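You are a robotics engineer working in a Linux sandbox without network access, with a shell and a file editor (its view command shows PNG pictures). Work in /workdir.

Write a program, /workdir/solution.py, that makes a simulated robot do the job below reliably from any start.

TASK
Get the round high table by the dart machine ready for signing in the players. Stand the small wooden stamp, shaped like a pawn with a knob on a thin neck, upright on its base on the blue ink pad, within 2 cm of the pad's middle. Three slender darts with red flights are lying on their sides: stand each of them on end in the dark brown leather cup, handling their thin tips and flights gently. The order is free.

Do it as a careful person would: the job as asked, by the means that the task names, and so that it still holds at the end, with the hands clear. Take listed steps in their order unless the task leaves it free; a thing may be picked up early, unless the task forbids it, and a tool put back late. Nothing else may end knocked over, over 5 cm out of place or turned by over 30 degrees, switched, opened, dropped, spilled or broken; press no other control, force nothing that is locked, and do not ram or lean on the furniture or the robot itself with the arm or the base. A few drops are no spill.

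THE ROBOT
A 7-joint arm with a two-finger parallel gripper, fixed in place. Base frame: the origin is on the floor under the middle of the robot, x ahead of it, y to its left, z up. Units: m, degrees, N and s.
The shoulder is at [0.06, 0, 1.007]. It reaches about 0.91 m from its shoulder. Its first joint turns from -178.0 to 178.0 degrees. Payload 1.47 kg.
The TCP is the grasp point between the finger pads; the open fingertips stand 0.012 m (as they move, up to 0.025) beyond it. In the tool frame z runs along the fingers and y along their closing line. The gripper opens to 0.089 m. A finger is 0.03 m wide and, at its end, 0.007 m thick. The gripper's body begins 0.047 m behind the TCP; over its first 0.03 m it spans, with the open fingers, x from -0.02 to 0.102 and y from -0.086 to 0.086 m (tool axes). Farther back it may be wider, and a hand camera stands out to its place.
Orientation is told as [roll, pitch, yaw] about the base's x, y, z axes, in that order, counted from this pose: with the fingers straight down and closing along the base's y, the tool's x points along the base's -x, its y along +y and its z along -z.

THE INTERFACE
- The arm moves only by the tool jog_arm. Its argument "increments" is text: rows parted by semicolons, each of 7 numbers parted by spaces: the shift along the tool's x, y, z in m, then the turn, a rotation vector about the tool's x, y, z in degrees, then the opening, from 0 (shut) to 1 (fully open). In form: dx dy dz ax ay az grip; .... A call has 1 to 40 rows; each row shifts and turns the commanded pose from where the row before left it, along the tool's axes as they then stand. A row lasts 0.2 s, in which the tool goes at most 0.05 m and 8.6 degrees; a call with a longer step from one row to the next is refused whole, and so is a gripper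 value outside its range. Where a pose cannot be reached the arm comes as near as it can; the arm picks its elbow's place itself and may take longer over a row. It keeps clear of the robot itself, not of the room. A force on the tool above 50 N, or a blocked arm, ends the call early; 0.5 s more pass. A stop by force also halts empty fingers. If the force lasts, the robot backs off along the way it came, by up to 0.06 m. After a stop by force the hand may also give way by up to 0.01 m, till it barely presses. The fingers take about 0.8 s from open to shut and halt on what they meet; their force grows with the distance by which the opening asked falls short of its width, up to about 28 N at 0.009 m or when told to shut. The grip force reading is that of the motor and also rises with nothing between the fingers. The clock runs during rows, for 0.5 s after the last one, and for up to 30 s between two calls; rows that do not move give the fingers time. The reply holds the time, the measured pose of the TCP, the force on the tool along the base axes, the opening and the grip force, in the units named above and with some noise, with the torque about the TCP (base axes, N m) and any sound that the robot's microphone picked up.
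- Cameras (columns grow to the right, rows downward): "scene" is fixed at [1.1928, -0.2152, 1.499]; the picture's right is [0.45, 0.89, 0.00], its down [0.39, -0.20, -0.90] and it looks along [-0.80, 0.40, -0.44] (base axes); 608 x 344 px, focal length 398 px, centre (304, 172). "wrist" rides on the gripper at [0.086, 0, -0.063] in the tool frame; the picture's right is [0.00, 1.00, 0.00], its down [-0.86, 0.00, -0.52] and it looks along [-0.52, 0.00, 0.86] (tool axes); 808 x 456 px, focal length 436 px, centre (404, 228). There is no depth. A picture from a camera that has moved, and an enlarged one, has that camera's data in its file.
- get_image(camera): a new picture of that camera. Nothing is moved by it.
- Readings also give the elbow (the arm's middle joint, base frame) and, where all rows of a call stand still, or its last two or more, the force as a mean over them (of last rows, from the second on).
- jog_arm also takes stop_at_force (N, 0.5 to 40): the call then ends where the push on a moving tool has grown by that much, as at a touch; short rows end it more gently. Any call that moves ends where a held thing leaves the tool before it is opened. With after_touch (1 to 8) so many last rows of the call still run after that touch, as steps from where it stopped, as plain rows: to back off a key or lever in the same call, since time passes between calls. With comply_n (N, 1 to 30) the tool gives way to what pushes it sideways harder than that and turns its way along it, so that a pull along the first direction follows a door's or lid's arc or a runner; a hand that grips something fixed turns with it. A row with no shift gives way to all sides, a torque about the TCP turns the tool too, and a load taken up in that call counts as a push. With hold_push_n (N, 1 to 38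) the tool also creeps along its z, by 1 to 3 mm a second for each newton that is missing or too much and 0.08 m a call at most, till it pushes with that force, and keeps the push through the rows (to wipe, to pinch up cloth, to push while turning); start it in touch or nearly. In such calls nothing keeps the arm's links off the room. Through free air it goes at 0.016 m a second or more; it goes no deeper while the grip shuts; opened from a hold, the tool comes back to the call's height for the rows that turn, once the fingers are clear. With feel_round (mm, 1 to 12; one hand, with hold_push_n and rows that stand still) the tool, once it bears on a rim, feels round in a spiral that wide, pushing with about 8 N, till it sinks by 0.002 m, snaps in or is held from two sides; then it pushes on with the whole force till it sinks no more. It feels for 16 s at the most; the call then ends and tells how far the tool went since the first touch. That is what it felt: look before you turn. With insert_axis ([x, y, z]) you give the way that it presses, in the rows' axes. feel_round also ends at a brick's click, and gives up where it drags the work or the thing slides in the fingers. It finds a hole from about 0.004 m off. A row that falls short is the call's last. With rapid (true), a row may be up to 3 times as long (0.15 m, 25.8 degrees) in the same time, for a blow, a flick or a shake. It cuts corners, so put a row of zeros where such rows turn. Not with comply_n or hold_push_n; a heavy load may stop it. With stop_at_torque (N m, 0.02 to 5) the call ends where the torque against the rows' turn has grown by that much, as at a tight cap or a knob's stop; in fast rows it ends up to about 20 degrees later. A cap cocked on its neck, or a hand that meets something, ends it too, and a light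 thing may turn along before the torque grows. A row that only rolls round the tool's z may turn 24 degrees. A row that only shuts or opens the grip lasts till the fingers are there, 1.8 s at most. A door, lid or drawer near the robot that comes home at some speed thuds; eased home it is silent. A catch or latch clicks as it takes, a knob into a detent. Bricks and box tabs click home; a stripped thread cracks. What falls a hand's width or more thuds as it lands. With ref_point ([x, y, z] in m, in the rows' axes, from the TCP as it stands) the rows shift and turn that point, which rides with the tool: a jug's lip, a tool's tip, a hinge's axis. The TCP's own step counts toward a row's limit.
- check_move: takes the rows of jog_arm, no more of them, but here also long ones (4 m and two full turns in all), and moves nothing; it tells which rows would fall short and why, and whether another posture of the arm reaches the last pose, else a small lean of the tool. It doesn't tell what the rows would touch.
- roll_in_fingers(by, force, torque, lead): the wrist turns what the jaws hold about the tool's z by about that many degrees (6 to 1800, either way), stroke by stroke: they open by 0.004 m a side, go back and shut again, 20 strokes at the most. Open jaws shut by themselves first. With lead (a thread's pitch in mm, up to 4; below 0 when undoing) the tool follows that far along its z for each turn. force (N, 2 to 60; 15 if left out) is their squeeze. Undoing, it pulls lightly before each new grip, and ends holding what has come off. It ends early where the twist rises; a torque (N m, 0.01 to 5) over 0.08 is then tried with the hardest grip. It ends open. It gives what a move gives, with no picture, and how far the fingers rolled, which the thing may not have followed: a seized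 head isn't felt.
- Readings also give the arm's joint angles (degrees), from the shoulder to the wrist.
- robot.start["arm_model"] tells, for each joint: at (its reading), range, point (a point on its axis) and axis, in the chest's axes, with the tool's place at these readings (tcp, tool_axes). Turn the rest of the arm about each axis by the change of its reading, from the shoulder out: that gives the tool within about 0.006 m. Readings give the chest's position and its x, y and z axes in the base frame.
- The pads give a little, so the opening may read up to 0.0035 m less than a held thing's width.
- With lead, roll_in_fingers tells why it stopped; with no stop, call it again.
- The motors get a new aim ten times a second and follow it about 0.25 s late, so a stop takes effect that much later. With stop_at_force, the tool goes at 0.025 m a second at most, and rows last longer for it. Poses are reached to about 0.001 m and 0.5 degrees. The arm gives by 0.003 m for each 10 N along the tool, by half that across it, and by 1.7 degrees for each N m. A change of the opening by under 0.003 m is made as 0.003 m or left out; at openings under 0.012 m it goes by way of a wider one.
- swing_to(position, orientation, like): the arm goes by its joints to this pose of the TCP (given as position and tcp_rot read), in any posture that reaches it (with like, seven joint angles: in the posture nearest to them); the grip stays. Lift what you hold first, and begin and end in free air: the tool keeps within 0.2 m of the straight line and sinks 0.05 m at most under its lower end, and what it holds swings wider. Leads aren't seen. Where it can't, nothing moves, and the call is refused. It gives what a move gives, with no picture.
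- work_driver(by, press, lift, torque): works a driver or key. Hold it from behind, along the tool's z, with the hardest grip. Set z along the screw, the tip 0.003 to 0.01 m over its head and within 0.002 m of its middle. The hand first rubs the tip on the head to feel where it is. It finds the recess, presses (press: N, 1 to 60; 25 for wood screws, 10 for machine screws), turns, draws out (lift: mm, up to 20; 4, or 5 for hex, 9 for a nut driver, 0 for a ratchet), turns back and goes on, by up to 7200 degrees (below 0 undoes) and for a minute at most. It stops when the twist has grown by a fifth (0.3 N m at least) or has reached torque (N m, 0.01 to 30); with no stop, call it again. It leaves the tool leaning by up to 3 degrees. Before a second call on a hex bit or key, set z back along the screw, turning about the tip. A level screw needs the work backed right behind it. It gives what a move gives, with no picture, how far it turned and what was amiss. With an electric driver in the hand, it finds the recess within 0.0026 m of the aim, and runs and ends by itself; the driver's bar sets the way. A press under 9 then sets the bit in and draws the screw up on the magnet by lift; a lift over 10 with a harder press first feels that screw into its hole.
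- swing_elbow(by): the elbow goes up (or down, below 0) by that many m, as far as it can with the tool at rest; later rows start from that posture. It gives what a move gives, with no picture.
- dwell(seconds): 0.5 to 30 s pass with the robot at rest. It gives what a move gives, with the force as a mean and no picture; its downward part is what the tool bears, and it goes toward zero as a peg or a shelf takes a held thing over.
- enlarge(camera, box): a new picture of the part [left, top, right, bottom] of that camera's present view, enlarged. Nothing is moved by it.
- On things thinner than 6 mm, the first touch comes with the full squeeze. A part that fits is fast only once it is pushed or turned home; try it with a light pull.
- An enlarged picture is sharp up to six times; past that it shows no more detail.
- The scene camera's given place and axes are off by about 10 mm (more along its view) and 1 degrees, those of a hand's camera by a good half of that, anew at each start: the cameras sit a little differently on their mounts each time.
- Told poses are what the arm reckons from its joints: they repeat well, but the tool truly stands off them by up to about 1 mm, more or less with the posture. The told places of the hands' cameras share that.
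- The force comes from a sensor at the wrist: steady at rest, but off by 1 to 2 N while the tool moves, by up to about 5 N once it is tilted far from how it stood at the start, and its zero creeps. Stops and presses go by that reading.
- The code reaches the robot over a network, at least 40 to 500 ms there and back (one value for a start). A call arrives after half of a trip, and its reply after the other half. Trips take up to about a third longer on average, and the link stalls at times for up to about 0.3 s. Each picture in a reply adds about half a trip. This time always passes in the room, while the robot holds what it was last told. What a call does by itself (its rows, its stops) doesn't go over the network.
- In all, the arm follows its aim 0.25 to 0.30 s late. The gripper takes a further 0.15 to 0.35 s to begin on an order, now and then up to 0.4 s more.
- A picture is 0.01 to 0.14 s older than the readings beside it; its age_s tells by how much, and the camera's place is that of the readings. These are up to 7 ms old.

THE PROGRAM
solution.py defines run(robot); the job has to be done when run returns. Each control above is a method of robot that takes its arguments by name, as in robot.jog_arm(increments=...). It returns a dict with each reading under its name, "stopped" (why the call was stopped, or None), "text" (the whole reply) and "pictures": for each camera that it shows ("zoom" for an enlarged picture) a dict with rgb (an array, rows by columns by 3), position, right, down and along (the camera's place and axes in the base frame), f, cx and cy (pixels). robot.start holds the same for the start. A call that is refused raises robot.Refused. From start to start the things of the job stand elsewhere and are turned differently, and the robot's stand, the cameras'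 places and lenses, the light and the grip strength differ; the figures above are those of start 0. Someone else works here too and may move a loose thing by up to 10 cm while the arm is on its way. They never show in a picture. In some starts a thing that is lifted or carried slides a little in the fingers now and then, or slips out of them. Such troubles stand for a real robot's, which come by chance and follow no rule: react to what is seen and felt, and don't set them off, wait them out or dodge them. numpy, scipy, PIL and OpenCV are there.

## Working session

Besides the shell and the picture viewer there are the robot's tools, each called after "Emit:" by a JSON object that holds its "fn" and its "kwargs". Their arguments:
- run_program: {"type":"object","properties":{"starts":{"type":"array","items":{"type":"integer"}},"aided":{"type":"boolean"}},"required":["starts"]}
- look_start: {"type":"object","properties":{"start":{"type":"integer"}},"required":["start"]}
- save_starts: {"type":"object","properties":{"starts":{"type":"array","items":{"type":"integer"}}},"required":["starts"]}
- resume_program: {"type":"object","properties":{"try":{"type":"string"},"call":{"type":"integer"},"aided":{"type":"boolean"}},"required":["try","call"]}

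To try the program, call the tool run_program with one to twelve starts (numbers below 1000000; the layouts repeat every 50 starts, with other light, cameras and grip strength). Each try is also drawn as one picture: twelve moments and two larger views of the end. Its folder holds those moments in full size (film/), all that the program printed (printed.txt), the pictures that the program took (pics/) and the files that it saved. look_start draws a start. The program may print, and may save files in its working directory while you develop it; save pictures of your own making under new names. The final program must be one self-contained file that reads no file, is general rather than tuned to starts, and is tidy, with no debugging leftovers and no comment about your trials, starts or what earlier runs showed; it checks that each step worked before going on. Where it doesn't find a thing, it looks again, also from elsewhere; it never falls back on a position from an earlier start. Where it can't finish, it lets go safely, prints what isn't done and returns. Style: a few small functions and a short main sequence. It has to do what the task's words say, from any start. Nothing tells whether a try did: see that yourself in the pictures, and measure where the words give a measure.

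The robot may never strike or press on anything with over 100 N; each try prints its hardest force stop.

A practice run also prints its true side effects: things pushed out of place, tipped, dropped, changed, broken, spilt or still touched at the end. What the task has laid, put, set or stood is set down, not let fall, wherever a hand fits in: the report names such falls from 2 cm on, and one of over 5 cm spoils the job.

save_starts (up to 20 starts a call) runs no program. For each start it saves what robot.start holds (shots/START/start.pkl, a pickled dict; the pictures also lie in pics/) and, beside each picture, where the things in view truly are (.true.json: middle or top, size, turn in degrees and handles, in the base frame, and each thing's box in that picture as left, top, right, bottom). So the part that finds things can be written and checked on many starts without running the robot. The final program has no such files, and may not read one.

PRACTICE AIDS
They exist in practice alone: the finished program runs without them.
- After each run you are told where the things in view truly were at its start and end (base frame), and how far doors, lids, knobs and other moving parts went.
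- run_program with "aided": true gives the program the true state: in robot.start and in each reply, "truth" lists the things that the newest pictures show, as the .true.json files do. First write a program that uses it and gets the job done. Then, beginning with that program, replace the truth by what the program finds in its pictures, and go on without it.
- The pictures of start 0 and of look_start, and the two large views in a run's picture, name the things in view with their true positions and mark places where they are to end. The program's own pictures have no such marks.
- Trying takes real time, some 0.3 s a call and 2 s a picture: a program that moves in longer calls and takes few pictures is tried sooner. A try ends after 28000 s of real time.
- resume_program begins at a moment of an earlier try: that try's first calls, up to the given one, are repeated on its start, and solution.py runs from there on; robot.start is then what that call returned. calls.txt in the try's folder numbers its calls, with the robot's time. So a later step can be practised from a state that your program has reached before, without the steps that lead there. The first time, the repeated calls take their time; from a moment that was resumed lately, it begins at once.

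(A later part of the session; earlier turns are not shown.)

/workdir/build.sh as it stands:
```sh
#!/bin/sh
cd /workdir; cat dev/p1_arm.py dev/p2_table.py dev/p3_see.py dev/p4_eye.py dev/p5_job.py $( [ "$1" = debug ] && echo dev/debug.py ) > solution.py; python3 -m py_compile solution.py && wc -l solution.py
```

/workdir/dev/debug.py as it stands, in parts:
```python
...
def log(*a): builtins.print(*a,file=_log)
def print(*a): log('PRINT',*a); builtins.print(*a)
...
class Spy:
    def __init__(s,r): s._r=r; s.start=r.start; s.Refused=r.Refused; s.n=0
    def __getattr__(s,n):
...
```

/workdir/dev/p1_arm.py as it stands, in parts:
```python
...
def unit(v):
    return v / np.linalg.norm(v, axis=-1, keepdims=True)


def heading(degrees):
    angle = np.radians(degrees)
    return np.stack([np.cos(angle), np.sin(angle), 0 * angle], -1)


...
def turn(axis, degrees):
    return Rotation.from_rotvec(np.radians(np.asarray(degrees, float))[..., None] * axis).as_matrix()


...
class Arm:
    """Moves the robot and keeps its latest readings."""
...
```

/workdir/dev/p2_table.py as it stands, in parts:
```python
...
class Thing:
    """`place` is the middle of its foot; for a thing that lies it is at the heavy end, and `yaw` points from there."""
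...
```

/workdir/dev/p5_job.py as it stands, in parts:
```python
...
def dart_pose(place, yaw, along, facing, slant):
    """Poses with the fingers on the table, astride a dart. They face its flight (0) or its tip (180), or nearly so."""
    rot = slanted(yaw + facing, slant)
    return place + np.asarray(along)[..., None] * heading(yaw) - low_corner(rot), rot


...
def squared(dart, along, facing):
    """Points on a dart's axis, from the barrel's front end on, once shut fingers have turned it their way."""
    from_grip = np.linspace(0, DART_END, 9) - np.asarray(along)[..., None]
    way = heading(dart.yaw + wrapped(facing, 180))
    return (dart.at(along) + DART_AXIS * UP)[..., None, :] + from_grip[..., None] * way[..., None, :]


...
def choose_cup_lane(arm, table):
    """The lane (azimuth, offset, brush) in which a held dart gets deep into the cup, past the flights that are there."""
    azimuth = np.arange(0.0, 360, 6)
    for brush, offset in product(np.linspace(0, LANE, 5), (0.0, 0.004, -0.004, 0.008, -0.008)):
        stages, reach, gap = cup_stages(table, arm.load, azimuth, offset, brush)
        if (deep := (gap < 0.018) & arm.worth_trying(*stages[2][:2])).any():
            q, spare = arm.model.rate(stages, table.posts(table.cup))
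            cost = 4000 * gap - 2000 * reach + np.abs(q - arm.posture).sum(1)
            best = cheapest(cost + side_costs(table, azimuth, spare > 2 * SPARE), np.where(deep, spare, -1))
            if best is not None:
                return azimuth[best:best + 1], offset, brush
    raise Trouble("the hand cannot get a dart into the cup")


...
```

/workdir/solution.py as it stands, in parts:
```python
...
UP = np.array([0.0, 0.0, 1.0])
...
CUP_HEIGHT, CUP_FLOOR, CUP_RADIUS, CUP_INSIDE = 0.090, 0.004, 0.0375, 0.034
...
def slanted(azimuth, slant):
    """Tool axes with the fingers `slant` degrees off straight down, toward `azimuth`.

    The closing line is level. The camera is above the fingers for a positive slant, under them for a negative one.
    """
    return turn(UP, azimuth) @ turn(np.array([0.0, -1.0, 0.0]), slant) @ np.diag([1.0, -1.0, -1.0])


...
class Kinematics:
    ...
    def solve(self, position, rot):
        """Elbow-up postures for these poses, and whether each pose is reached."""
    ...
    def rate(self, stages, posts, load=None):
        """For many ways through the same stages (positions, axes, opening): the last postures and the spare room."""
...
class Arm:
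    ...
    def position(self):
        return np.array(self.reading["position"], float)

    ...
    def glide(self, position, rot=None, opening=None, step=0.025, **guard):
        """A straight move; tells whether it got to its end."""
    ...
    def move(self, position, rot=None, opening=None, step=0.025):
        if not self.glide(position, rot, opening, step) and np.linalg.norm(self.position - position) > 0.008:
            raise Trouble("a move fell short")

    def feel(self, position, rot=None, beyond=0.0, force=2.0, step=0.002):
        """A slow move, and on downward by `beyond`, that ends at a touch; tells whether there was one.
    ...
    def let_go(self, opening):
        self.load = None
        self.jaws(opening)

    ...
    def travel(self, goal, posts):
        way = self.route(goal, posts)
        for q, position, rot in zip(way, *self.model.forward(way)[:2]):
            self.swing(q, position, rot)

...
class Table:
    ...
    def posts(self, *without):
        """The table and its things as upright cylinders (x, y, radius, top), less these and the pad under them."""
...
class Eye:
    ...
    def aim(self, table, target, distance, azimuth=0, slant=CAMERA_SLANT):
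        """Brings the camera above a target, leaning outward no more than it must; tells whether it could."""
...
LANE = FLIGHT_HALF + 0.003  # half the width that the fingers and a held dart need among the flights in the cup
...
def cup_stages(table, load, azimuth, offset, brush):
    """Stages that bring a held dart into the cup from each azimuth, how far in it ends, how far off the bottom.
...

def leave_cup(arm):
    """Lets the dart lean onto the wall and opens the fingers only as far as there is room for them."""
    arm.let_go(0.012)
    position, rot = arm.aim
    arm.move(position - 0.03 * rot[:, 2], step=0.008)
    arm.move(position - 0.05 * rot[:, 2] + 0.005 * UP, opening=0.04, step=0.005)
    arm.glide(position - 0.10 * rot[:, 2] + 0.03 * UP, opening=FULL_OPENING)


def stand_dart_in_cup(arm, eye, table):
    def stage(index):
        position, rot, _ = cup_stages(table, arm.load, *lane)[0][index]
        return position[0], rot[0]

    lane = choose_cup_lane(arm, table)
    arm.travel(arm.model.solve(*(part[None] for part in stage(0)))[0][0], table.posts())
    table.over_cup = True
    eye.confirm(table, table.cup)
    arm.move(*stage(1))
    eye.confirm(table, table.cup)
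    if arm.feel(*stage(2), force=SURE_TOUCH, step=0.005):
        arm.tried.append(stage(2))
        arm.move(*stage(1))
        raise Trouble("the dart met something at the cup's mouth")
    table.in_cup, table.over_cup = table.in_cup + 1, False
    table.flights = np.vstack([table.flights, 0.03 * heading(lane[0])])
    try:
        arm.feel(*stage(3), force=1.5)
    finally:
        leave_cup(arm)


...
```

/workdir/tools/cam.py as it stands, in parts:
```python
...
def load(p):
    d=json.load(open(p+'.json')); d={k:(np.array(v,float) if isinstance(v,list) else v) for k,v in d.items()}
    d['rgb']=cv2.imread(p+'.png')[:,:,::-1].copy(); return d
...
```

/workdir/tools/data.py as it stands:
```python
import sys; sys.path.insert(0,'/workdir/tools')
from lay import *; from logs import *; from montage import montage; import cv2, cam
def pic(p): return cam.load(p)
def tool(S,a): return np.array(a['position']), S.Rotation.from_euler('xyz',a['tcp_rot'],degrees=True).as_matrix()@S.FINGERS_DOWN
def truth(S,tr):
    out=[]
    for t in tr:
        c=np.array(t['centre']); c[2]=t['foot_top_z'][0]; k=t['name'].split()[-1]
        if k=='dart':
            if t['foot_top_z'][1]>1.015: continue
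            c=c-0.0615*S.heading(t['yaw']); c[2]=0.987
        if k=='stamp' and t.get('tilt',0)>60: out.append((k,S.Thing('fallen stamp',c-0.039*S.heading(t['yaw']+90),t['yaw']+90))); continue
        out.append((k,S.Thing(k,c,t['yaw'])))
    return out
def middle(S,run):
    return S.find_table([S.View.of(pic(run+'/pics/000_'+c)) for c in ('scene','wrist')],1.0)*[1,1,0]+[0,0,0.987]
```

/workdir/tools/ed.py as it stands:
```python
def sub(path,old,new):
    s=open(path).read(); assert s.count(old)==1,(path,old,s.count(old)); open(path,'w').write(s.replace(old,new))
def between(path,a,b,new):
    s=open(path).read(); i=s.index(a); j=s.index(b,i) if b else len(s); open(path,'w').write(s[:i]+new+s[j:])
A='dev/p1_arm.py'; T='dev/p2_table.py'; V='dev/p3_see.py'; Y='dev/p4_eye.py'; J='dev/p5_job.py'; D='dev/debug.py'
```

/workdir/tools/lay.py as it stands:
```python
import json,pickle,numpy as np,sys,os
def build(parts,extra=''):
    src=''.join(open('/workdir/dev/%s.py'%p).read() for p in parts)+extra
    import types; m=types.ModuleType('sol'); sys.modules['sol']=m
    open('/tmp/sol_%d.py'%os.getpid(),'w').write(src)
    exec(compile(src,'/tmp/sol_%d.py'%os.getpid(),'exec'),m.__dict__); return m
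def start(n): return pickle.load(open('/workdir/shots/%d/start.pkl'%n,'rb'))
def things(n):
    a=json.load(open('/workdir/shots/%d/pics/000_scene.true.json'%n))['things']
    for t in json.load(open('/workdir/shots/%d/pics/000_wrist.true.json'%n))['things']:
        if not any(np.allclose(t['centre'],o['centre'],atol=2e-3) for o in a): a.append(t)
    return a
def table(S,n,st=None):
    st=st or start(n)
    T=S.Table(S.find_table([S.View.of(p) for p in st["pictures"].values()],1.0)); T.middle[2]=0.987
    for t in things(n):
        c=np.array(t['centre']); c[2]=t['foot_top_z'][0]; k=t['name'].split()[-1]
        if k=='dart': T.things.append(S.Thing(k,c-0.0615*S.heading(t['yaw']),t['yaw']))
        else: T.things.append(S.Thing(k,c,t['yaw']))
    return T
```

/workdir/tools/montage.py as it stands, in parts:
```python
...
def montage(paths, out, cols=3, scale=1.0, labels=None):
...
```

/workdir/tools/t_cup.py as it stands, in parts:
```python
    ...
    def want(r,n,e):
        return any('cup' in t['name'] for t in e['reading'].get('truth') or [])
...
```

```bash
cd /workdir; sed -i 's/in which a held dart gets deep into the cup, past the flights that are there\./in which a held dart gets deep into the cup, past the flights in it./' dev/p5_job.py; grep -E "CAL|confirm" runs/019_start780185/log.txt | head -12; grep -A2 "pic 65 " runs/019_start150862/log.txt | cut -c1-200; grep -h CAL runs/019*/log.txt; for r in runs/019*; do echo $r $(grep -o "confirm.* e[0-9.]*" $r/log.txt | sed 's/.* e//' | sort -n | tail -4); done
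```

```text
CAL [ 1.2  0.  -2.6] [ 0.09  0.77 -0.57] [0.568  0.28   0.9852]
    confirm stamp [0.526 0.383 0.985] 45 d0.25 e0.6
    confirm stamp [0.526 0.384 0.985] 45 d0.18 e1.8
    confirm pad [0.485 0.465 0.985] 45 d0.20 e5.8
    confirm dart [0.567 0.346 0.985] 228 d0.30 e1.3
    confirm dart [0.567 0.347 0.985] 228 d0.17 e3.0
    confirm cup [0.499 0.1   0.985] 3 d0.25 e2.2
    confirm cup [0.499 0.1   0.985] 3 d0.25 e2.2
    confirm dart [0.597 0.315 0.985] 230 d0.29 e1.1
    confirm dart [0.597 0.315 0.985] 230 d0.29 e1.1
    confirm dart [0.616 0.281 0.985] 181 d0.32 e0.0
    confirm dart [0.616 0.281 0.985] 180 d0.18 e0.8
   pic 65 call 240
    confirm cup [0.609 0.054 0.986] 2 d0.26 e1.8
      241 jog t383.8 [0.5939, 0.0589, 1.1217] F[-0.1, 0.4, 0.2] o0.0036 q[13, -11, -2, 115, -23, 47, -139]  err [ 0.1 -0.1  0.7]
CAL [-5.  -0.6  5.1] [-0.44  0.02  0.02] [0.56   0.28   0.9856]
CAL [  1.7   2.3 -17.3] [-0.36  0.28  0.56] [0.592  0.24   0.9863]
CAL [ 1.8 -4.6 -1. ] [-0.09  0.29  0.15] [0.56   0.208  0.9846]
CAL [-7.6 -4.4 -6.8] [-0.09  0.31 -0.51] [0.592  0.24   0.9878]
CAL [2.2 2.8 7.5] [ 0.26 -0.14 -1.01] [0.6    0.24   0.9865]
CAL [  0.7   1.4 -27.3] [ 0.32 -0.01 -1.28] [0.592  0.312  0.9853]
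CAL [  3.6  -1.9 -15.1] [-1.02 -0.61  0.06] [0.56   0.28   0.9848]
CAL [ 2.7 -5.8 -2.1] [-0.38 -0.01 -0.02] [0.632  0.28   0.9883]
CAL [ 1.2  0.  -2.6] [ 0.09  0.77 -0.57] [0.568  0.28   0.9852]
CAL [ 0.3 -0.6  8.2] [-0.98  0.72 -0.17] [0.632  0.208  0.9873]
CAL [ -6.2 -11.5 -14. ] [-0.41  0.05  0.15] [0.56   0.28   0.9865]
CAL [-2.7  4.  -5.3] [ 0.39  0.   -0.2 ] [0.592  0.24   0.9867]
runs/019_start108635 2.4 2.5 2.5 2.5
runs/019_start150862 1.9 1.9 1.9 2.3
runs/019_start192956 1.9 2.2 2.2 3.1
runs/019_start293115 1.1 1.2 1.2 1.2
runs/019_start384365 1.6 2.6 3.3 4.6
runs/019_start479239 3.5 3.9 4.6 4.8
runs/019_start668048 1.5 2.0 2.7 2.9
runs/019_start73 1.3 1.4 1.8 2.1
runs/019_start780185 2.3 3.0 3.0 5.8
runs/019_start889721 2.4 2.6 2.6 2.7
runs/019_start923227 2.0 2.0 2.2 2.4
runs/019_start942962 2.0 2.0 2.1 2.1
```

```bash
cd /workdir; ./build.sh debug; cat > tools/t_lane.py <<'E'
import sys; sys.path.insert(0,'/workdir/tools')
from lay import *
import types,time,collections
from multiprocessing import Pool
S=build(['p1_arm','p2_table','p3_see','p4_eye','p5_job'])
def flight(rng):
    a=rng.uniform(0,360); tip=np.r_[rng.normal(0,0.006,2),0.004]; rim=0.032*S.heading(a)+0.09*S.UP; ax=S.unit(rim-tip)
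    r=S.turn(ax,rng.uniform(0,180)); u=r@S.heading(a+90); u=S.unit(u-ax*(u@ax)); w=np.cross(ax,u)
    P=np.array([tip+s*ax+t*d*h for s in np.linspace(.11,.145,12) for t in np.linspace(-1,1,13) for d,h in((u,.015),(w,.005))])
    P[:,:2]*=(0.25/(0.25-(P[:,2]-0.095)))[:,None]; P[:,2]=0.095
    return np.unique((P/0.002).round(),axis=0)*0.002
def one(n):
    st=start(n); arm=S.Arm(types.SimpleNamespace(start=st)); rng=np.random.default_rng(n); out=[]
    T=table(S,n,st)
    if not(T.cup and T.pad and T.stamp): return []
    T.stamp.place=T.pad.place+0.013*S.UP; T.things=[T.cup,T.pad,T.stamp]
    pos,rot=S.dart_pose(np.zeros(3),0.0,0.074,180,rng.choice([45,50])); arm.load=(S.squared(S.Thing('dart',np.zeros(3),0.0),0.074,180)-pos)@rot
    for k in (1,1,2,2,2):
        T.flights=np.vstack([flight(rng) for _ in range(k)]); t=time.process_time()
        try: lane=S.choose_cup_lane(arm,T); out.append((k,round(lane[2],4),abs(lane[1]),time.process_time()-t))
        except S.Trouble: out.append((k,9,9,time.process_time()-t))
    return out
if __name__=='__main__':
    R=sum(Pool(2).map(one,range(40),1),[])
    for k in (1,2): print(k,sorted(collections.Counter((float(r[1]),r[2]) for r in R if r[0]==k).items()))
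    print(max(r[3] for r in R))
E
python tools/t_lane.py
```

```text
1236 solution.py
1 [((0.0, 0.0), 80)]
2 [((0.0, 0.0), 119), ((0.0135, 0.0), 1)]
0.7707716590000002
```

Emit:
{"fn": "resume_program", "kwargs": {"try": "019_start479239", "call": 106, "aided": true}}

```text
start 479239: the program crashed; ended at 195 s after 0 calls; force stops 0; side effects: none; picture: runs/020_start479239/film.png
truly, at the start (base frame, m): rubber stamp middle [0.465, 0.27, 1.026], turned -135.0 degrees; ink pad middle [0.607, 0.444, 0.994], turned 164.0 degrees; soft-tip dart middle [0.593, 0.141, 0.992], turned 33.0 degrees; dice cup middle [0.424, 0.347, 1.032], turned 11.0 degrees; soft-tip dart middle [0.734, 0.168, 0.992], turned -132.0 degrees; soft-tip dart middle [0.766, 0.129, 0.992], turned -137.0 degrees
truly, at the end (base frame, m): rubber stamp middle [0.604, 0.454, 1.039], turned 170.0 degrees; ink pad middle [0.607, 0.444, 0.994], turned 164.0 degrees; soft-tip dart middle [0.593, 0.141, 0.992], turned 33.0 degrees; dice cup middle [0.421, 0.348, 1.032], turned 13.0 degrees; soft-tip dart middle [0.42, 0.334, 1.052], turned -120.0 degrees; soft-tip dart middle [0.423, 0.364, 1.049], turned 69.0 degrees; brass token middle [0.76, 0.405, 0.988], turned 109.0 degrees
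Traceback (most recent call last):
  File "solution.py", line 1234, in run
    try: _run(Spy(robot))
         ~~~~^^^^^^^^^^^^
  File "solution.py", line 1150, in run
    eye, table = Eye(arm), Table(find_table(map(View.of, robot.start["pictures"].values()), HIGH_TABLE))
                                 ~~~~~~~~~~^^^^^^^^^^^^^^^^^^^^^^^^^^^^^^^^^^^^^^^^^^^^^^^^^^^^^^^^^^^^
  File "solution.py", line 484, in find_table
    score = cv2.filter2D(wood, -1, disc, borderType=cv2.BORDER_CONSTANT) * (level_distance(grid, 0) < 0.95)
            ~~~~~~~~~~~~~~~~~~~~~~~~~~~~~~~~~~~~~~~~~~~~~~~~~~~~~~~~~~~~~^~~~~~~~~~~~~~~~~~~~~~~~~~~~~~~~~~
ValueError: operands could not be broadcast together with shapes (4,1) (301,301)
```

```bash
cd /workdir; cat > /tmp/e.py <<'E'
import sys; sys.path.insert(0,'tools')
from ed import *
sub(D,"s._r=r; s.start=r.start; s.Refused=r.Refused; s.n=0","""s._r=r; s.start=r.start if r.start.get('pictures') else dict(r.start,pictures=r.get_image(camera='scene')['pictures']); s.Refused=r.Refused; s.n=0""")
E
python /tmp/e.py; ./build.sh debug
```

```text
1236 solution.py
```

Emit:
{"fn": "resume_program", "kwargs": {"try": "019_start479239", "call": 108, "aided": true}}

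```text
start 479239: the program ran to its end; ended at 520 s after 179 calls; force stops 0; side effects: none; picture: runs/021_start479239/film.png
truly, at the start (base frame, m): rubber stamp middle [0.465, 0.27, 1.026], turned -135.0 degrees; ink pad middle [0.607, 0.444, 0.994], turned 164.0 degrees; soft-tip dart middle [0.593, 0.141, 0.992], turned 33.0 degrees; dice cup middle [0.424, 0.347, 1.032], turned 11.0 degrees; soft-tip dart middle [0.734, 0.168, 0.992], turned -132.0 degrees; soft-tip dart middle [0.766, 0.129, 0.992], turned -137.0 degrees
truly, at the end (base frame, m): rubber stamp middle [0.604, 0.454, 1.039], turned 170.0 degrees; ink pad middle [0.607, 0.444, 0.994], turned 164.0 degrees; soft-tip dart middle [0.435, 0.333, 1.057], turned -23.0 degrees; dice cup middle [0.42, 0.348, 1.032], turned 13.0 degrees; soft-tip dart middle [0.433, 0.329, 1.051], turned -91.0 degrees; soft-tip dart middle [0.427, 0.362, 1.049], turned 61.0 degrees; brass token middle [0.76, 0.405, 0.988], turned 109.0 degrees
Not done: 2 of the darts not seen to go into the cup
```

```bash
cd /workdir; grep -E "^[A-Z]" runs/021_start479239/log.txt | cut -c1-170;  grep -A22 "^CUP SIDE" runs/021_start479239/log.txt | cut -c1-200; cat > /tmp/t7.py <<'E'
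import sys; sys.path.insert(0,'/workdir/tools')
from data import *
import re
run=sys.argv[1]; L=open(run+'/log.txt').read().split('\n'); want=[]; last=None
for i,l in enumerate(L):
    m=re.match(r'\s+pic \d+ call (\d+)',l)
    if m: cur=int(m.group(1))
    if re.search(r'seen cup\[.* d0.2\d',l) : last=cur
    if l.startswith('CUP SIDE') and last: want.append(last)
    if 'confirm cup' in l: want.append(cur)
want.append(last); E={e['call']:e for e in pickle.load(open(run+'/log.pkl','rb'))}
pics=sorted(glob.glob(run+'/pics/*_wrist.png'),key=lambda p:int(p.split('/')[-1].split('_')[0])); pics=pics[-len(E):]; P=dict(zip(E,pics))
montage([(255*(cv2.imread(P[w])/255.)**0.7).astype(np.uint8) for w in want[-4:]],'view/m.png',2,1.0,[str(w) for w in want[-4:]])
E
python /tmp/t7.py runs/021_start479239
```

```text
CAL [ -1.4  -1.  -17.7] [-0.27  0.22 -0.48] [0.592  0.312  0.9881]
SURVEY
TABLE ['dart', 'pad', 'token', 'stamp', 'cup'] in_cup 0 flights 209 stands True cpu 28
TAKE DART [0.54  0.108 0.988] 33 [ 0.03  0.   20.  ]
LAY_DART_ANEW
SURVEY
TABLE ['dart', 'pad', 'token', 'stamp', 'cup'] in_cup 0 flights 215 stands True cpu 41
TAKE DART [0.599 0.165 0.988] 220 [7.4e-02 1.8e+02 5.0e+01]
CUP SIDE (array([348.]), 0.004, np.float64(0.0)) [array([0.0189]), array([0.001])]
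LEAVE_CUP
SURVEY
TABLE ['pad', 'token', 'cup', 'stamp'] in_cup 1 flights 421 stands True cpu 55
SURVEY
TABLE ['pad', 'token', 'cup', 'stamp'] in_cup 1 flights 418 stands True cpu 67
PRINT Not done: 2 of the darts not seen to go into the cup
CUP SIDE (array([348.]), 0.004, np.float64(0.0)) [array([0.0189]), array([0.001])]
      103 swi t395.6 [0.4517, 0.2347, 1.2404] F[-0.2, -0.4, -0.2] o0.0036 q[32, -14, -9, 93, 16, 82, -99]  err [0.1 0.7 0.3]
      104 swi t397.6 [0.3773, 0.3603, 1.2402] F[-0.1, -0.3, -0.4] o0.0036 q[58, -2, 4, 81, -27, 93, -109]  err [-0.5  0.   0.1]
      105 swi t399.0 [0.3778, 0.3605, 1.2184] F[-0.2, 0.1, -0.7] o0.0036 q[58, -4, 4, 86, -27, 89, -108]  err [-0.   0.2  0.1]
   pic 37 call 106
    confirm cup [0.422 0.347 0.988] -4 d0.23 e0.8
      107 jog t401.1 [0.4153, 0.352, 1.1893] F[0.0, -0.2, -0.3] o0.0036 q[55, -4, 1, 91, -26, 82, -110]  err [-0.4 -0.2  1. ]
   pic 38 call 108
    confirm cup [0.422 0.347 0.988] -4 d0.23 e0.8
      109 jog t405.4 [0.4066, 0.3544, 1.1232] F[0.1, -0.2, 0.3] o0.0036 q[56, -8, 4, 108, -34, 71, -100]  err [-0.4  0.3  0.9]
      110 jog t406.7 [0.4065, 0.3544, 1.1231] F[-0.1, 0.0, 0.7] o0.0036 q[55, -8, 4, 108, -34, 71, -100] stopped in row 2: the force on the tool changed by as much a err [-11.1   2.6  44.8]
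      111 jog t408.1 [0.4066, 0.3544, 1.1231] F[0.1, -0.3, 0.7] o0.0036 q[55, -8, 4, 108, -33, 71, -100] stopped in row 2: the force on the tool changed by as much a err [-11.    2.6  44.8]
      112 jog t409.6 [0.407, 0.3545, 1.1231] F[0.3, -0.7, 1.5] o0.0036 q[55, -8, 3, 108, -33, 71, -101] stopped in row 4: the force on the tool changed by as much a err [-10.6   2.7  44.8]
LEAVE_CUP
      113 jog t411.2 [0.407, 0.3546, 1.1227] F[0.0, -0.1, -0.1] o0.012 q[55, -8, 3, 108, -32, 71, -101]  err [ 0.   0.1 -0.4]
      114 jog t412.9 [0.3906, 0.3575, 1.1479] F[0.2, 0.1, -0.5] o0.012 q[56, -8, 5, 104, -32, 76, -102]  err [-0.2 -0.4 -0.2]
      115 jog t414.8 [0.3805, 0.3595, 1.17] F[0.3, -0.1, -0.5] o0.04 q[56, -8, 6, 101, -31, 79, -102]  err [ 0.4 -0.6  0.2]
      116 jog t416.9 [0.3542, 0.3654, 1.2361] F[0.2, 0.1, 0.3] o0.0888 q[58, -6, 9, 87, -31, 92, -104]  err [ 1.1 -0.4 -0.5]
SURVEY
      117 swi t419.2 [0.3994, 0.2957, 1.2833] F[0.1, 0.1, -0.1] o0.0888 q[47, -12, 3, 84, -16, 89, -52]  err [0.3 0.1 0.3]
      118 swi t421.3 [0.4446, 0.2255, 1.3301] F[0.2, -0.4, -0.3] o0.0888 q[31, -17, 0, 85, 0, 81, 0]  err [0.2 0.  0.4]
   pic 39 call 119
    seen cup[0.419 0.346 0 d0.48]e2.7
```

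View /workdir/view/m.png

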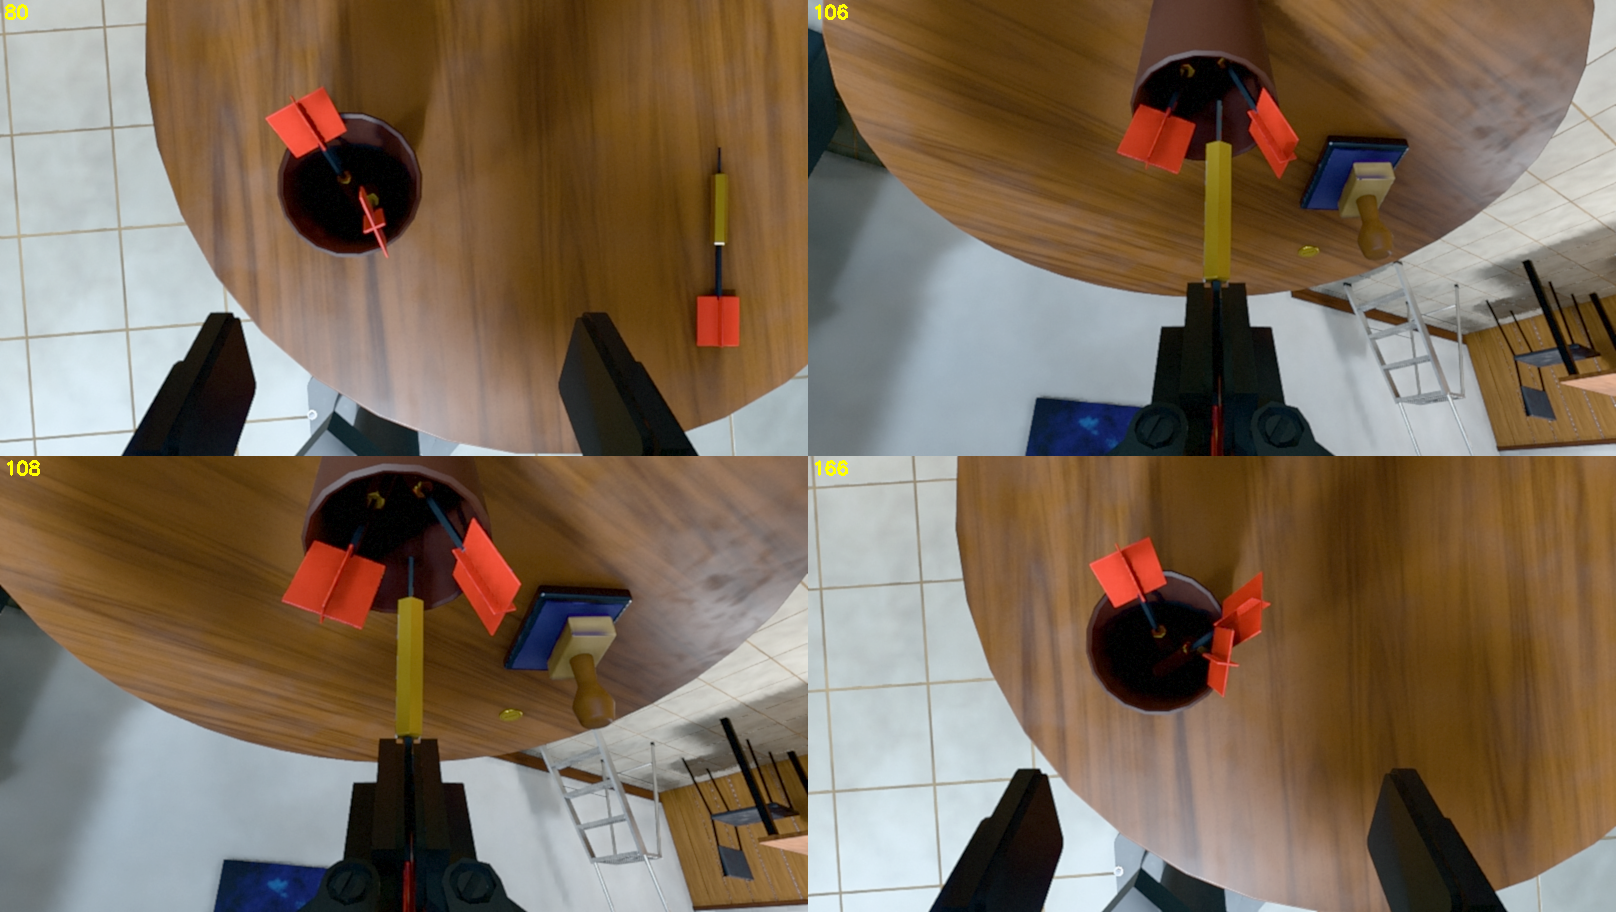

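```bash
cd /workdir; cat > /tmp/e.py <<'E'
import sys; sys.path.insert(0,'tools')
from ed import *
sub(J,'''def leave_cup(arm):''','''def lower_in_cup(arm, position, rot):
    """Lowers the held dart by feel; if it comes to sit on another dart, it is tried to either side of that."""
    arm.feel(position, rot, force=1.5)
    for aside in (0.008, -0.016):
        if arm.position[2] > position[2] + 0.015:
            arm.move(arm.aim[0] + aside * rot[:, 1] + 0.002 * UP, step=0.004)
            arm.feel(position, rot, force=1.5)


def leave_cup(arm):''')
sub(J,"        arm.feel(*stage(3), force=1.5)\n","        lower_in_cup(arm, *stage(3))\n")
E
python /tmp/e.py; cat > dev/droptest.py <<'E'

# practice only: the first two darts are let fall into the cup, to make jumbled cups for the third
_stand=stand_dart_in_cup; _rng=np.random.default_rng(int(time.time()))
def stand_dart_in_cup(arm,eye,table):
    if table.in_cup>=2: return _stand(arm,eye,table)
    az=np.arange(0.,360,6); st=cup_stages(table,arm.load,az,0.0,LANE)[0]; q,sp=arm.model.rate(st,table.posts(table.cup))
    i=_rng.choice(np.flatnonzero(sp>0.01)); log('DROP',az[i])
    arm.travel(arm.model.solve(st[0][0][i:i+1],st[0][1][i:i+1])[0][0],table.posts()); table.over_cup=True
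    arm.move(st[1][0][i],st[1][1][i]); 
    rot=slanted(az[i]+180,_rng.uniform(-14,4)-np.degrees(np.arctan2(*(-unit(arm.load[-1]-arm.load[0])[[0,2]]))))
    p=table.cup.place+(CUP_HEIGHT+0.012)*UP+np.r_[_rng.uniform(-.012,.012,2),0]-rot@arm.load[0]
    arm.glide(p,rot); arm.let_go(0.04); table.in_cup+=1; table.over_cup=False
    arm.glide(arm.aim[0]+0.05*UP)
def move_stamp(arm,eye,table): return False
Table.stamp_stands=lambda s:True
E
./build.sh debug; cat dev/droptest.py >> solution.py; python -m py_compile solution.py; python - <<'E'
import random; random.seed(5); print([random.randrange(1000,999999) for _ in range(8)])
E
```

```text
1245 solution.py
[654159, 268853, 778820, 376951, 834820, 724985, 989230, 883388]
```

Emit:
{"fn": "run_program", "kwargs": {"starts": [139,127,148,115,106,123,141,102], "aided": true}}

```text
start 139: the program ran to its end; ended at 245 s after 145 calls; force stops 0; side effects: none; picture: runs/022_start139/film.png
truly, at the start (base frame, m): rubber stamp middle [0.465, 0.27, 1.026], turned -135.0 degrees; ink pad middle [0.607, 0.444, 0.994], turned 164.0 degrees; soft-tip dart middle [0.593, 0.141, 0.992], turned 33.0 degrees; dice cup middle [0.423, 0.347, 1.032], turned 11.0 degrees; soft-tip dart middle [0.734, 0.169, 0.992], turned -132.0 degrees; soft-tip dart middle [0.766, 0.129, 0.992], turned -137.0 degrees
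truly, at the end (base frame, m): rubber stamp middle [0.465, 0.27, 1.026], turned -135.0 degrees; ink pad middle [0.607, 0.444, 0.994], turned 164.0 degrees; soft-tip dart middle [0.436, 0.347, 1.051], turned -10.0 degrees; dice cup middle [0.424, 0.35, 1.032], turned 11.0 degrees; soft-tip dart middle [0.439, 0.354, 1.046], turned -39.0 degrees; soft-tip dart middle [0.421, 0.334, 1.047], turned -43.0 degrees; brass token middle [0.76, 0.405, 0.988], turned 109.0 degrees
Done.

start 127: the program ran to its end; ended at 249 s after 137 calls; force stops 0; side effects: none; picture: runs/022_start127/film.png
truly, at the start (base frame, m): rubber stamp middle [0.39, 0.318, 1.026], turned -135.0 degrees; ink pad middle [0.546, 0.455, 0.994], turned -102.0 degrees; soft-tip dart middle [0.558, 0.192, 0.992], turned 132.0 degrees; dice cup middle [0.39, 0.188, 1.032], turned 179.0 degrees; soft-tip dart middle [0.678, 0.24, 0.992], turned -20.0 degrees; soft-tip dart middle [0.686, 0.08, 0.992], turned -122.0 degrees
truly, at the end (base frame, m): rubber stamp middle [0.39, 0.318, 1.026], turned -135.0 degrees; ink pad middle [0.546, 0.455, 0.994], turned -102.0 degrees; soft-tip dart middle [0.408, 0.181, 1.049], turned 21.0 degrees; dice cup middle [0.39, 0.186, 1.032], turned 179.0 degrees; soft-tip dart middle [0.375, 0.177, 1.051], turned -103.0 degrees; soft-tip dart middle [0.383, 0.177, 1.046], turned -124.0 degrees
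Done.

start 148: the program ran to its end; ended at 212 s after 104 calls; force stops 0; side effects: none; picture: runs/022_start148/film.png
truly, at the start (base frame, m): rubber stamp middle [0.563, 0.446, 1.026], turned -135.0 degrees; ink pad middle [0.456, 0.385, 0.994], turned -47.0 degrees; soft-tip dart middle [0.444, 0.191, 0.992], turned -80.0 degrees; dice cup middle [0.321, 0.255, 1.032], turned 68.0 degrees; soft-tip dart middle [0.556, 0.268, 0.992], turned -130.0 degrees; soft-tip dart middle [0.624, 0.175, 0.992], turned 132.0 degrees
truly, at the end (base frame, m): rubber stamp middle [0.563, 0.446, 1.026], turned -135.0 degrees; ink pad middle [0.456, 0.385, 0.994], turned -47.0 degrees; soft-tip dart middle [0.299, 0.243, 1.051], turned -177.0 degrees; dice cup middle [0.319, 0.254, 1.032], turned 68.0 degrees; soft-tip dart middle [0.326, 0.233, 1.051], turned -77.0 degrees; soft-tip dart middle [0.299, 0.249, 1.051], turned -100.0 degrees
Done.

start 115: the program ran to its end; ended at 301 s after 192 calls; force stops 0; side effects: none; picture: runs/022_start115/film.png
truly, at the start (base frame, m): rubber stamp middle [0.558, 0.443, 1.026], turned -135.0 degrees; ink pad middle [0.497, 0.361, 0.994], turned -82.0 degrees; soft-tip dart middle [0.545, 0.279, 0.992], turned -132.0 degrees; dice cup middle [0.367, 0.151, 1.032], turned 17.0 degrees; soft-tip dart middle [0.498, 0.189, 0.992], turned 132.0 degrees; soft-tip dart middle [0.651, 0.183, 0.992], turned -111.0 degrees
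truly, at the end (base frame, m): rubber stamp middle [0.558, 0.443, 1.026], turned -135.0 degrees; ink pad middle [0.497, 0.361, 0.994], turned -82.0 degrees; soft-tip dart middle [0.377, 0.148, 1.05], turned -36.0 degrees; dice cup middle [0.365, 0.157, 1.032], turned 14.0 degrees; soft-tip dart middle [0.378, 0.16, 1.046], turned -37.0 degrees; soft-tip dart middle [0.382, 0.171, 1.051], turned -29.0 degrees
Starting the step anew: the dart is no longer where it was.
Starting the step anew: the dart met something at the cup's mouth.
Done.

start 106: the program ran to its end; ended at 314 s after 211 calls; force stops 0; side effects: none; picture: runs/022_start106/film.png
truly, at the start (base frame, m): rubber stamp middle [0.387, 0.271, 1.026], turned -135.0 degrees; ink pad middle [0.524, 0.247, 0.994], turned 107.0 degrees; soft-tip dart middle [0.708, 0.277, 0.992], turned -17.0 degrees; dice cup middle [0.458, -0.006, 1.032], turned 167.0 degrees; soft-tip dart middle [0.635, 0.155, 0.992], turned -134.0 degrees; soft-tip dart middle [0.697, 0.101, 0.992], turned -178.0 degrees
truly, at the end (base frame, m): rubber stamp middle [0.387, 0.271, 1.026], turned -135.0 degrees; ink pad middle [0.524, 0.247, 0.994], turned 107.0 degrees; soft-tip dart middle [0.479, -0.023, 1.053], turned 9.0 degrees; dice cup middle [0.46, -0.006, 1.032], turned 167.0 degrees; soft-tip dart middle [0.479, -0.002, 1.048], turned 74.0 degrees; soft-tip dart middle [0.471, -0.019, 1.051], turned -50.0 degrees
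Done.

start 123: the program ran to its end; ended at 359 s after 233 calls; force stops 0; side effects: none; picture: runs/022_start123/film.png
truly, at the start (base frame, m): rubber stamp middle [0.573, 0.213, 1.026], turned -135.0 degrees; ink pad middle [0.549, 0.34, 0.994], turned -133.0 degrees; soft-tip dart middle [0.664, 0.273, 0.992], turned -59.0 degrees; dice cup middle [0.401, 0.214, 1.032], turned 130.0 degrees; soft-tip dart middle [0.637, 0.134, 0.992], turned -130.0 degrees; soft-tip dart middle [0.664, 0.083, 0.992], turned -128.0 degrees
truly, at the end (base frame, m): rubber stamp middle [0.573, 0.213, 1.026], turned -135.0 degrees; ink pad middle [0.549, 0.34, 0.994], turned -133.0 degrees; soft-tip dart middle [0.392, 0.221, 1.046], turned -167.0 degrees; dice cup middle [0.402, 0.216, 1.032], turned 131.0 degrees; soft-tip dart middle [0.388, 0.239, 1.052], turned 85.0 degrees; soft-tip dart middle [0.393, 0.215, 1.049], turned 159.0 degrees; brass token middle [0.662, 0.379, 0.988], turned 109.0 degrees
Starting the step anew: the held thing left the fingers.
Starting the step anew: the held thing left the fingers.
Starting the step anew: the held thing left the fingers.
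Done.

start 141: the program ran to its end; ended at 296 s after 192 calls; force stops 0; side effects: none; picture: runs/022_start141/film.png
truly, at the start (base frame, m): rubber stamp middle [0.466, -0.168, 1.026], turned 180.0 degrees; ink pad middle [0.659, -0.249, 0.994], turned -139.0 degrees; soft-tip dart middle [0.583, -0.378, 0.992], turned -177.0 degrees; dice cup middle [0.419, -0.38, 1.032], turned 108.0 degrees; soft-tip dart middle [0.713, -0.443, 0.992], turned 130.0 degrees; soft-tip dart middle [0.587, -0.501, 0.992], turned -50.0 degrees
truly, at the end (base frame, m): rubber stamp middle [0.466, -0.168, 1.026], turned 180.0 degrees; ink pad middle [0.659, -0.249, 0.994], turned -139.0 degrees; soft-tip dart middle [0.429, -0.382, 1.052], turned -25.0 degrees; dice cup middle [0.42, -0.384, 1.032], turned 112.0 degrees; soft-tip dart middle [0.41, -0.395, 1.047], turned -86.0 degrees; soft-tip dart middle [0.437, -0.381, 1.048], turned 61.0 degrees
Starting the step anew: the dart is no longer where it was.
Done.

start 102: the program ran to its end; ended at 288 s after 182 calls; force stops 0; side effects: none; picture: runs/022_start102/film.png
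truly, at the start (base frame, m): rubber stamp middle [0.554, 0.16, 1.026], turned -135.0 degrees; ink pad middle [0.611, 0.256, 0.994], turned 144.0 degrees; soft-tip dart middle [0.789, 0.165, 0.992], turned 67.0 degrees; dice cup middle [0.398, 0.21, 1.032], turned 9.0 degrees; soft-tip dart middle [0.736, 0.018, 0.992], turned -130.0 degrees; soft-tip dart middle [0.767, -0.013, 0.992], turned -137.0 degrees
truly, at the end (base frame, m): rubber stamp middle [0.554, 0.16, 1.026], turned -135.0 degrees; ink pad middle [0.611, 0.256, 0.994], turned 144.0 degrees; soft-tip dart middle [0.402, 0.219, 1.05], turned 57.0 degrees; dice cup middle [0.403, 0.212, 1.032], turned 8.0 degrees; soft-tip dart middle [0.416, 0.22, 1.047], turned 84.0 degrees; soft-tip dart middle [0.411, 0.223, 1.051], turned 46.0 degrees
Starting the step anew: the dart met something at the cup's mouth.
Done.
```

```bash
cd /workdir; for r in runs/022*; do echo == $r; awk '/^CUP SIDE/{p=1} /^SURVEY/{p=0} p' $r/log.txt | grep -E "CUP SIDE|jog|PRINT|LEAVE" | awk '/LEAVE/{q=1} /CUP SIDE/{q=0} !q' | sed -E 's/q\[[^]]*\]//; s/: the force on.*err/ err/' | cut -c1-130; done
```

```text
== runs/022_start102
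CUP SIDE (array([144.]), 0.0, np.float64(0.0)) [array([0.0209]), array([0.001])]
      126 jog t196.7 [0.4021, 0.2069, 1.1873] F[-0.3, 0.2, -0.2] o0.0036   err [-0.7  0.3 -0.7]
      128 jog t200.8 [0.4109, 0.2012, 1.1239] F[-0.1, 0.4, 0.8] o0.0036  stopped in row 14 err [ 0.9 -0.2  2. ]
      129 jog t202.1 [0.4019, 0.2073, 1.1871] F[-0.1, 0.3, -0.6] o0.0036   err [-0.9  0.7 -0.9]
PRINT Starting the step anew: the dart met something at the cup's mouth.
      134 jog t213.4 [0.6467, 0.054, 1.0152] F[-2.7, -0.7, 0.3] o0.0036  stopped in row 15 err [-0.1 -0.5  9.6]
      135 jog t214.7 [0.6467, 0.0539, 1.0154] F[-2.8, -0.7, 0.5] o0.018   err [ 0.  -0.1  0.2]
      136 jog t215.9 [0.6263, 0.0522, 1.0647] F[-2.5, -0.8, -0.3] o0.018   err [-0.5  0.  -0.5]
CUP SIDE (array([60.]), 0.0, np.float64(0.0)) [array([0.0097]), array([0.0064])]
      164 jog t258.9 [0.3916, 0.1963, 1.1872] F[-1.6, -0.6, -0.6] o0.0036   err [ 0.4 -0.1 -0.7]
      166 jog t262.4 [0.3873, 0.1892, 1.1274] F[-2.1, -0.8, -0.5] o0.0036   err [0.5 0.5 0.1]
      167 jog t267.7 [0.3931, 0.1984, 1.083] F[-1.8, -0.6, -0.2] o0.0036   err [ 0.9  0.3 -0.3]
== runs/022_start106
CUP SIDE (array([324.]), 0.0, np.float64(0.0)) [array([0.0209]), array([0.001])]
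      191 jog t283.6 [0.454, -0.002, 1.1885] F[-0.2, -0.8, 0.4] o0.0035   err [ 0.2 -0.1  0.3]
      193 jog t287.1 [0.4466, 0.0036, 1.1225] F[-0.5, -0.4, 0.6] o0.0035   err [0.  0.2 0.4]
      194 jog t292.3 [0.456, -0.003, 1.0779] F[-0.1, -0.4, 0.9] o0.0035   err [ 0.6  0.1 -0.3]
== runs/022_start115
CUP SIDE (array([330.]), 0.0, np.float64(0.0)) [array([0.0124]), array([0.0014])]
      137 jog t214.4 [0.354, 0.1633, 1.186] F[0.9, 0.6, -0.5] o0.0036   err [-0.  -0.6  0.1]
      139 jog t218.0 [0.3477, 0.1681, 1.1343] F[1.1, 0.7, -0.4] o0.0036  stopped in row 13 err [ 1.4 -0.2 14.1]
      140 jog t219.2 [0.3542, 0.1627, 1.1853] F[0.8, 0.7, -0.8] o0.0036   err [ 0.2 -1.2 -0.6]
PRINT Starting the step anew: the dart met something at the cup's mouth.
      146 jog t232.0 [0.598, 0.2837, 1.0148] F[1.5, 1.4, 0.0] o0.0036  stopped in row 16 err [-0.2  0.3 10.1]
      147 jog t233.3 [0.598, 0.2836, 1.0149] F[1.3, 1.1, 0.1] o0.018   err [ 0.  -0.1  0.1]
      148 jog t234.7 [0.5798, 0.2743, 1.0641] F[1.6, 1.7, -0.5] o0.018   err [-0.5 -0.1 -0.7]
CUP SIDE (array([336.]), 0.0, np.float64(0.0)) [array([0.0121]), array([0.0018])]
      175 jog t273.1 [0.3531, 0.1634, 1.186] F[0.8, 1.1, -0.6] o0.0036   err [0.2 0.2 0. ]
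      177 jog t276.9 [0.3449, 0.167, 1.1207] F[0.9, 1.0, -0.2] o0.0036   err [ 0.1  0.2 -0. ]
      178 jog t282.1 [0.3549, 0.1628, 1.0764] F[1.0, 0.6, -0.7] o0.0036   err [ 0.1  0.5 -0.4]
== runs/022_start123
CUP SIDE (array([162.]), 0.0, np.float64(0.0)) [array([0.0076]), array([0.0113])]
      217 jog t333.1 [0.4198, 0.2097, 1.1858] F[-0.8, 0.1, -1.3] o0.0036   err [0.6 0.4 0.2]
      219 jog t336.5 [0.4275, 0.2068, 1.1295] F[-0.7, 0.3, -2.1] o0.0036   err [-0.   0.2 -0.3]
      220 jog t341.8 [0.4172, 0.2103, 1.0855] F[-0.7, 0.3, -1.7] o0.0036   err [-0.1  0.3 -0.4]
== runs/022_start127
CUP SIDE (array([246.]), -0.008, np.float64(0.0)) [array([0.0111]), array([0.0164])]
      120 jog t216.3 [0.3878, 0.2045, 1.1826] F[-0.6, -0.2, -0.6] o0.0036   err [-0.3  0.1 -0.4]
      122 jog t220.0 [0.3912, 0.2123, 1.1325] F[-0.6, -0.1, -0.2] o0.0036   err [-0.4  0.   0.2]
      123 jog t225.5 [0.3873, 0.2027, 1.0883] F[-0.9, -0.2, -0.4] o0.0036   err [ 0.   0.1 -0.1]
== runs/022_start139
CUP SIDE (array([0.]), 0.0, np.float64(0.0)) [array([0.017]), array([0.001])]
      127 jog t213.3 [0.4109, 0.3504, 1.1861] F[0.5, 0.6, -0.6] o0.0035   err [-0.1 -0.6 -0.9]
      129 jog t217.3 [0.4019, 0.3507, 1.1212] F[0.7, 0.8, -0.5] o0.0035   err [-0.2 -0.3  0.2]
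      130 jog t223.1 [0.4131, 0.3512, 1.0763] F[0.6, 0.8, -0.5] o0.0035  stopped in row 23 err [ 0.1  0.2 -0.7]
== runs/022_start141
CUP SIDE (array([336.]), 0.0, np.float64(0.0)) [array([0.0209]), array([0.001])]
      170 jog t260.7 [0.412, -0.3767, 1.183] F[-0.2, 0.1, 0.0] o0.0036   err [ 0.7  0.3 -0.6]
      172 jog t264.2 [0.403, -0.3744, 1.1199] F[-0.2, 0.7, 3.4] o0.0036   err [-0.3 -0.9  2.4]
      173 jog t265.2 [0.403, -0.3743, 1.12] F[0.0, 0.0, 1.2] o0.0036  stopped in row 2 err [-10.1   3.6  46.4]
      174 jog t266.4 [0.4033, -0.3732, 1.1201] F[0.0, -0.5, 1.4] o0.0036  stopped in row 3 err [-9.8  4.7 46.5]
      175 jog t267.6 [0.4037, -0.3732, 1.1202] F[0.3, -0.3, 1.2] o0.0036  stopped in row 3 err [-9.4  4.7 46.6]
      176 jog t268.8 [0.4061, -0.3661, 1.1217] F[0.1, 0.1, 0.3] o0.0036   err [-0.9 -0.2 -0.5]
      177 jog t274.7 [0.4117, -0.3771, 1.0758] F[0.0, -0.3, 0.4] o0.0036  stopped in row 26 err [-1.4  0.8  2.2]
== runs/022_start148
CUP SIDE (array([282.]), 0.0, np.float64(0.0)) [array([0.0209]), array([0.001])]
      89 jog t178.9 [0.3193, 0.2596, 1.1833] F[0.1, 0.0, 0.4] o0.0037   err [ 0.3 -0.3 -0.6]
      91 jog t183.5 [0.317, 0.2684, 1.1177] F[0.3, 0.0, 0.6] o0.0037   err [-0.2  0.  -0.1]
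      92 jog t189.2 [0.3199, 0.2574, 1.0736] F[0.3, 0.0, 0.6] o0.0037   err [ 0.5 -0.5 -0.3]
```

```bash
cd /workdir && cat build.sh && ./build.sh && awk 'length>120' dev/p*.py | wc -l && wc -l solution.py && grep -n -i -E "debug|truth|droptest|pickle|open\(" solution.py; ls; cp -r dev dev_023
```

```text
#!/bin/sh
cd /workdir; cat dev/p1_arm.py dev/p2_table.py dev/p3_see.py dev/p4_eye.py dev/p5_job.py $( [ "$1" = debug ] && echo dev/debug.py ) > solution.py; python3 -m py_compile solution.py && wc -l solution.py
1174 solution.py
0
1174 solution.py
__pycache__
build.sh
dev
dev_009
dev_010
dev_012
dev_013
dev_014
dev_016
pics
runs
shots
solution.py
solution_014.py
start0
tools
view
```

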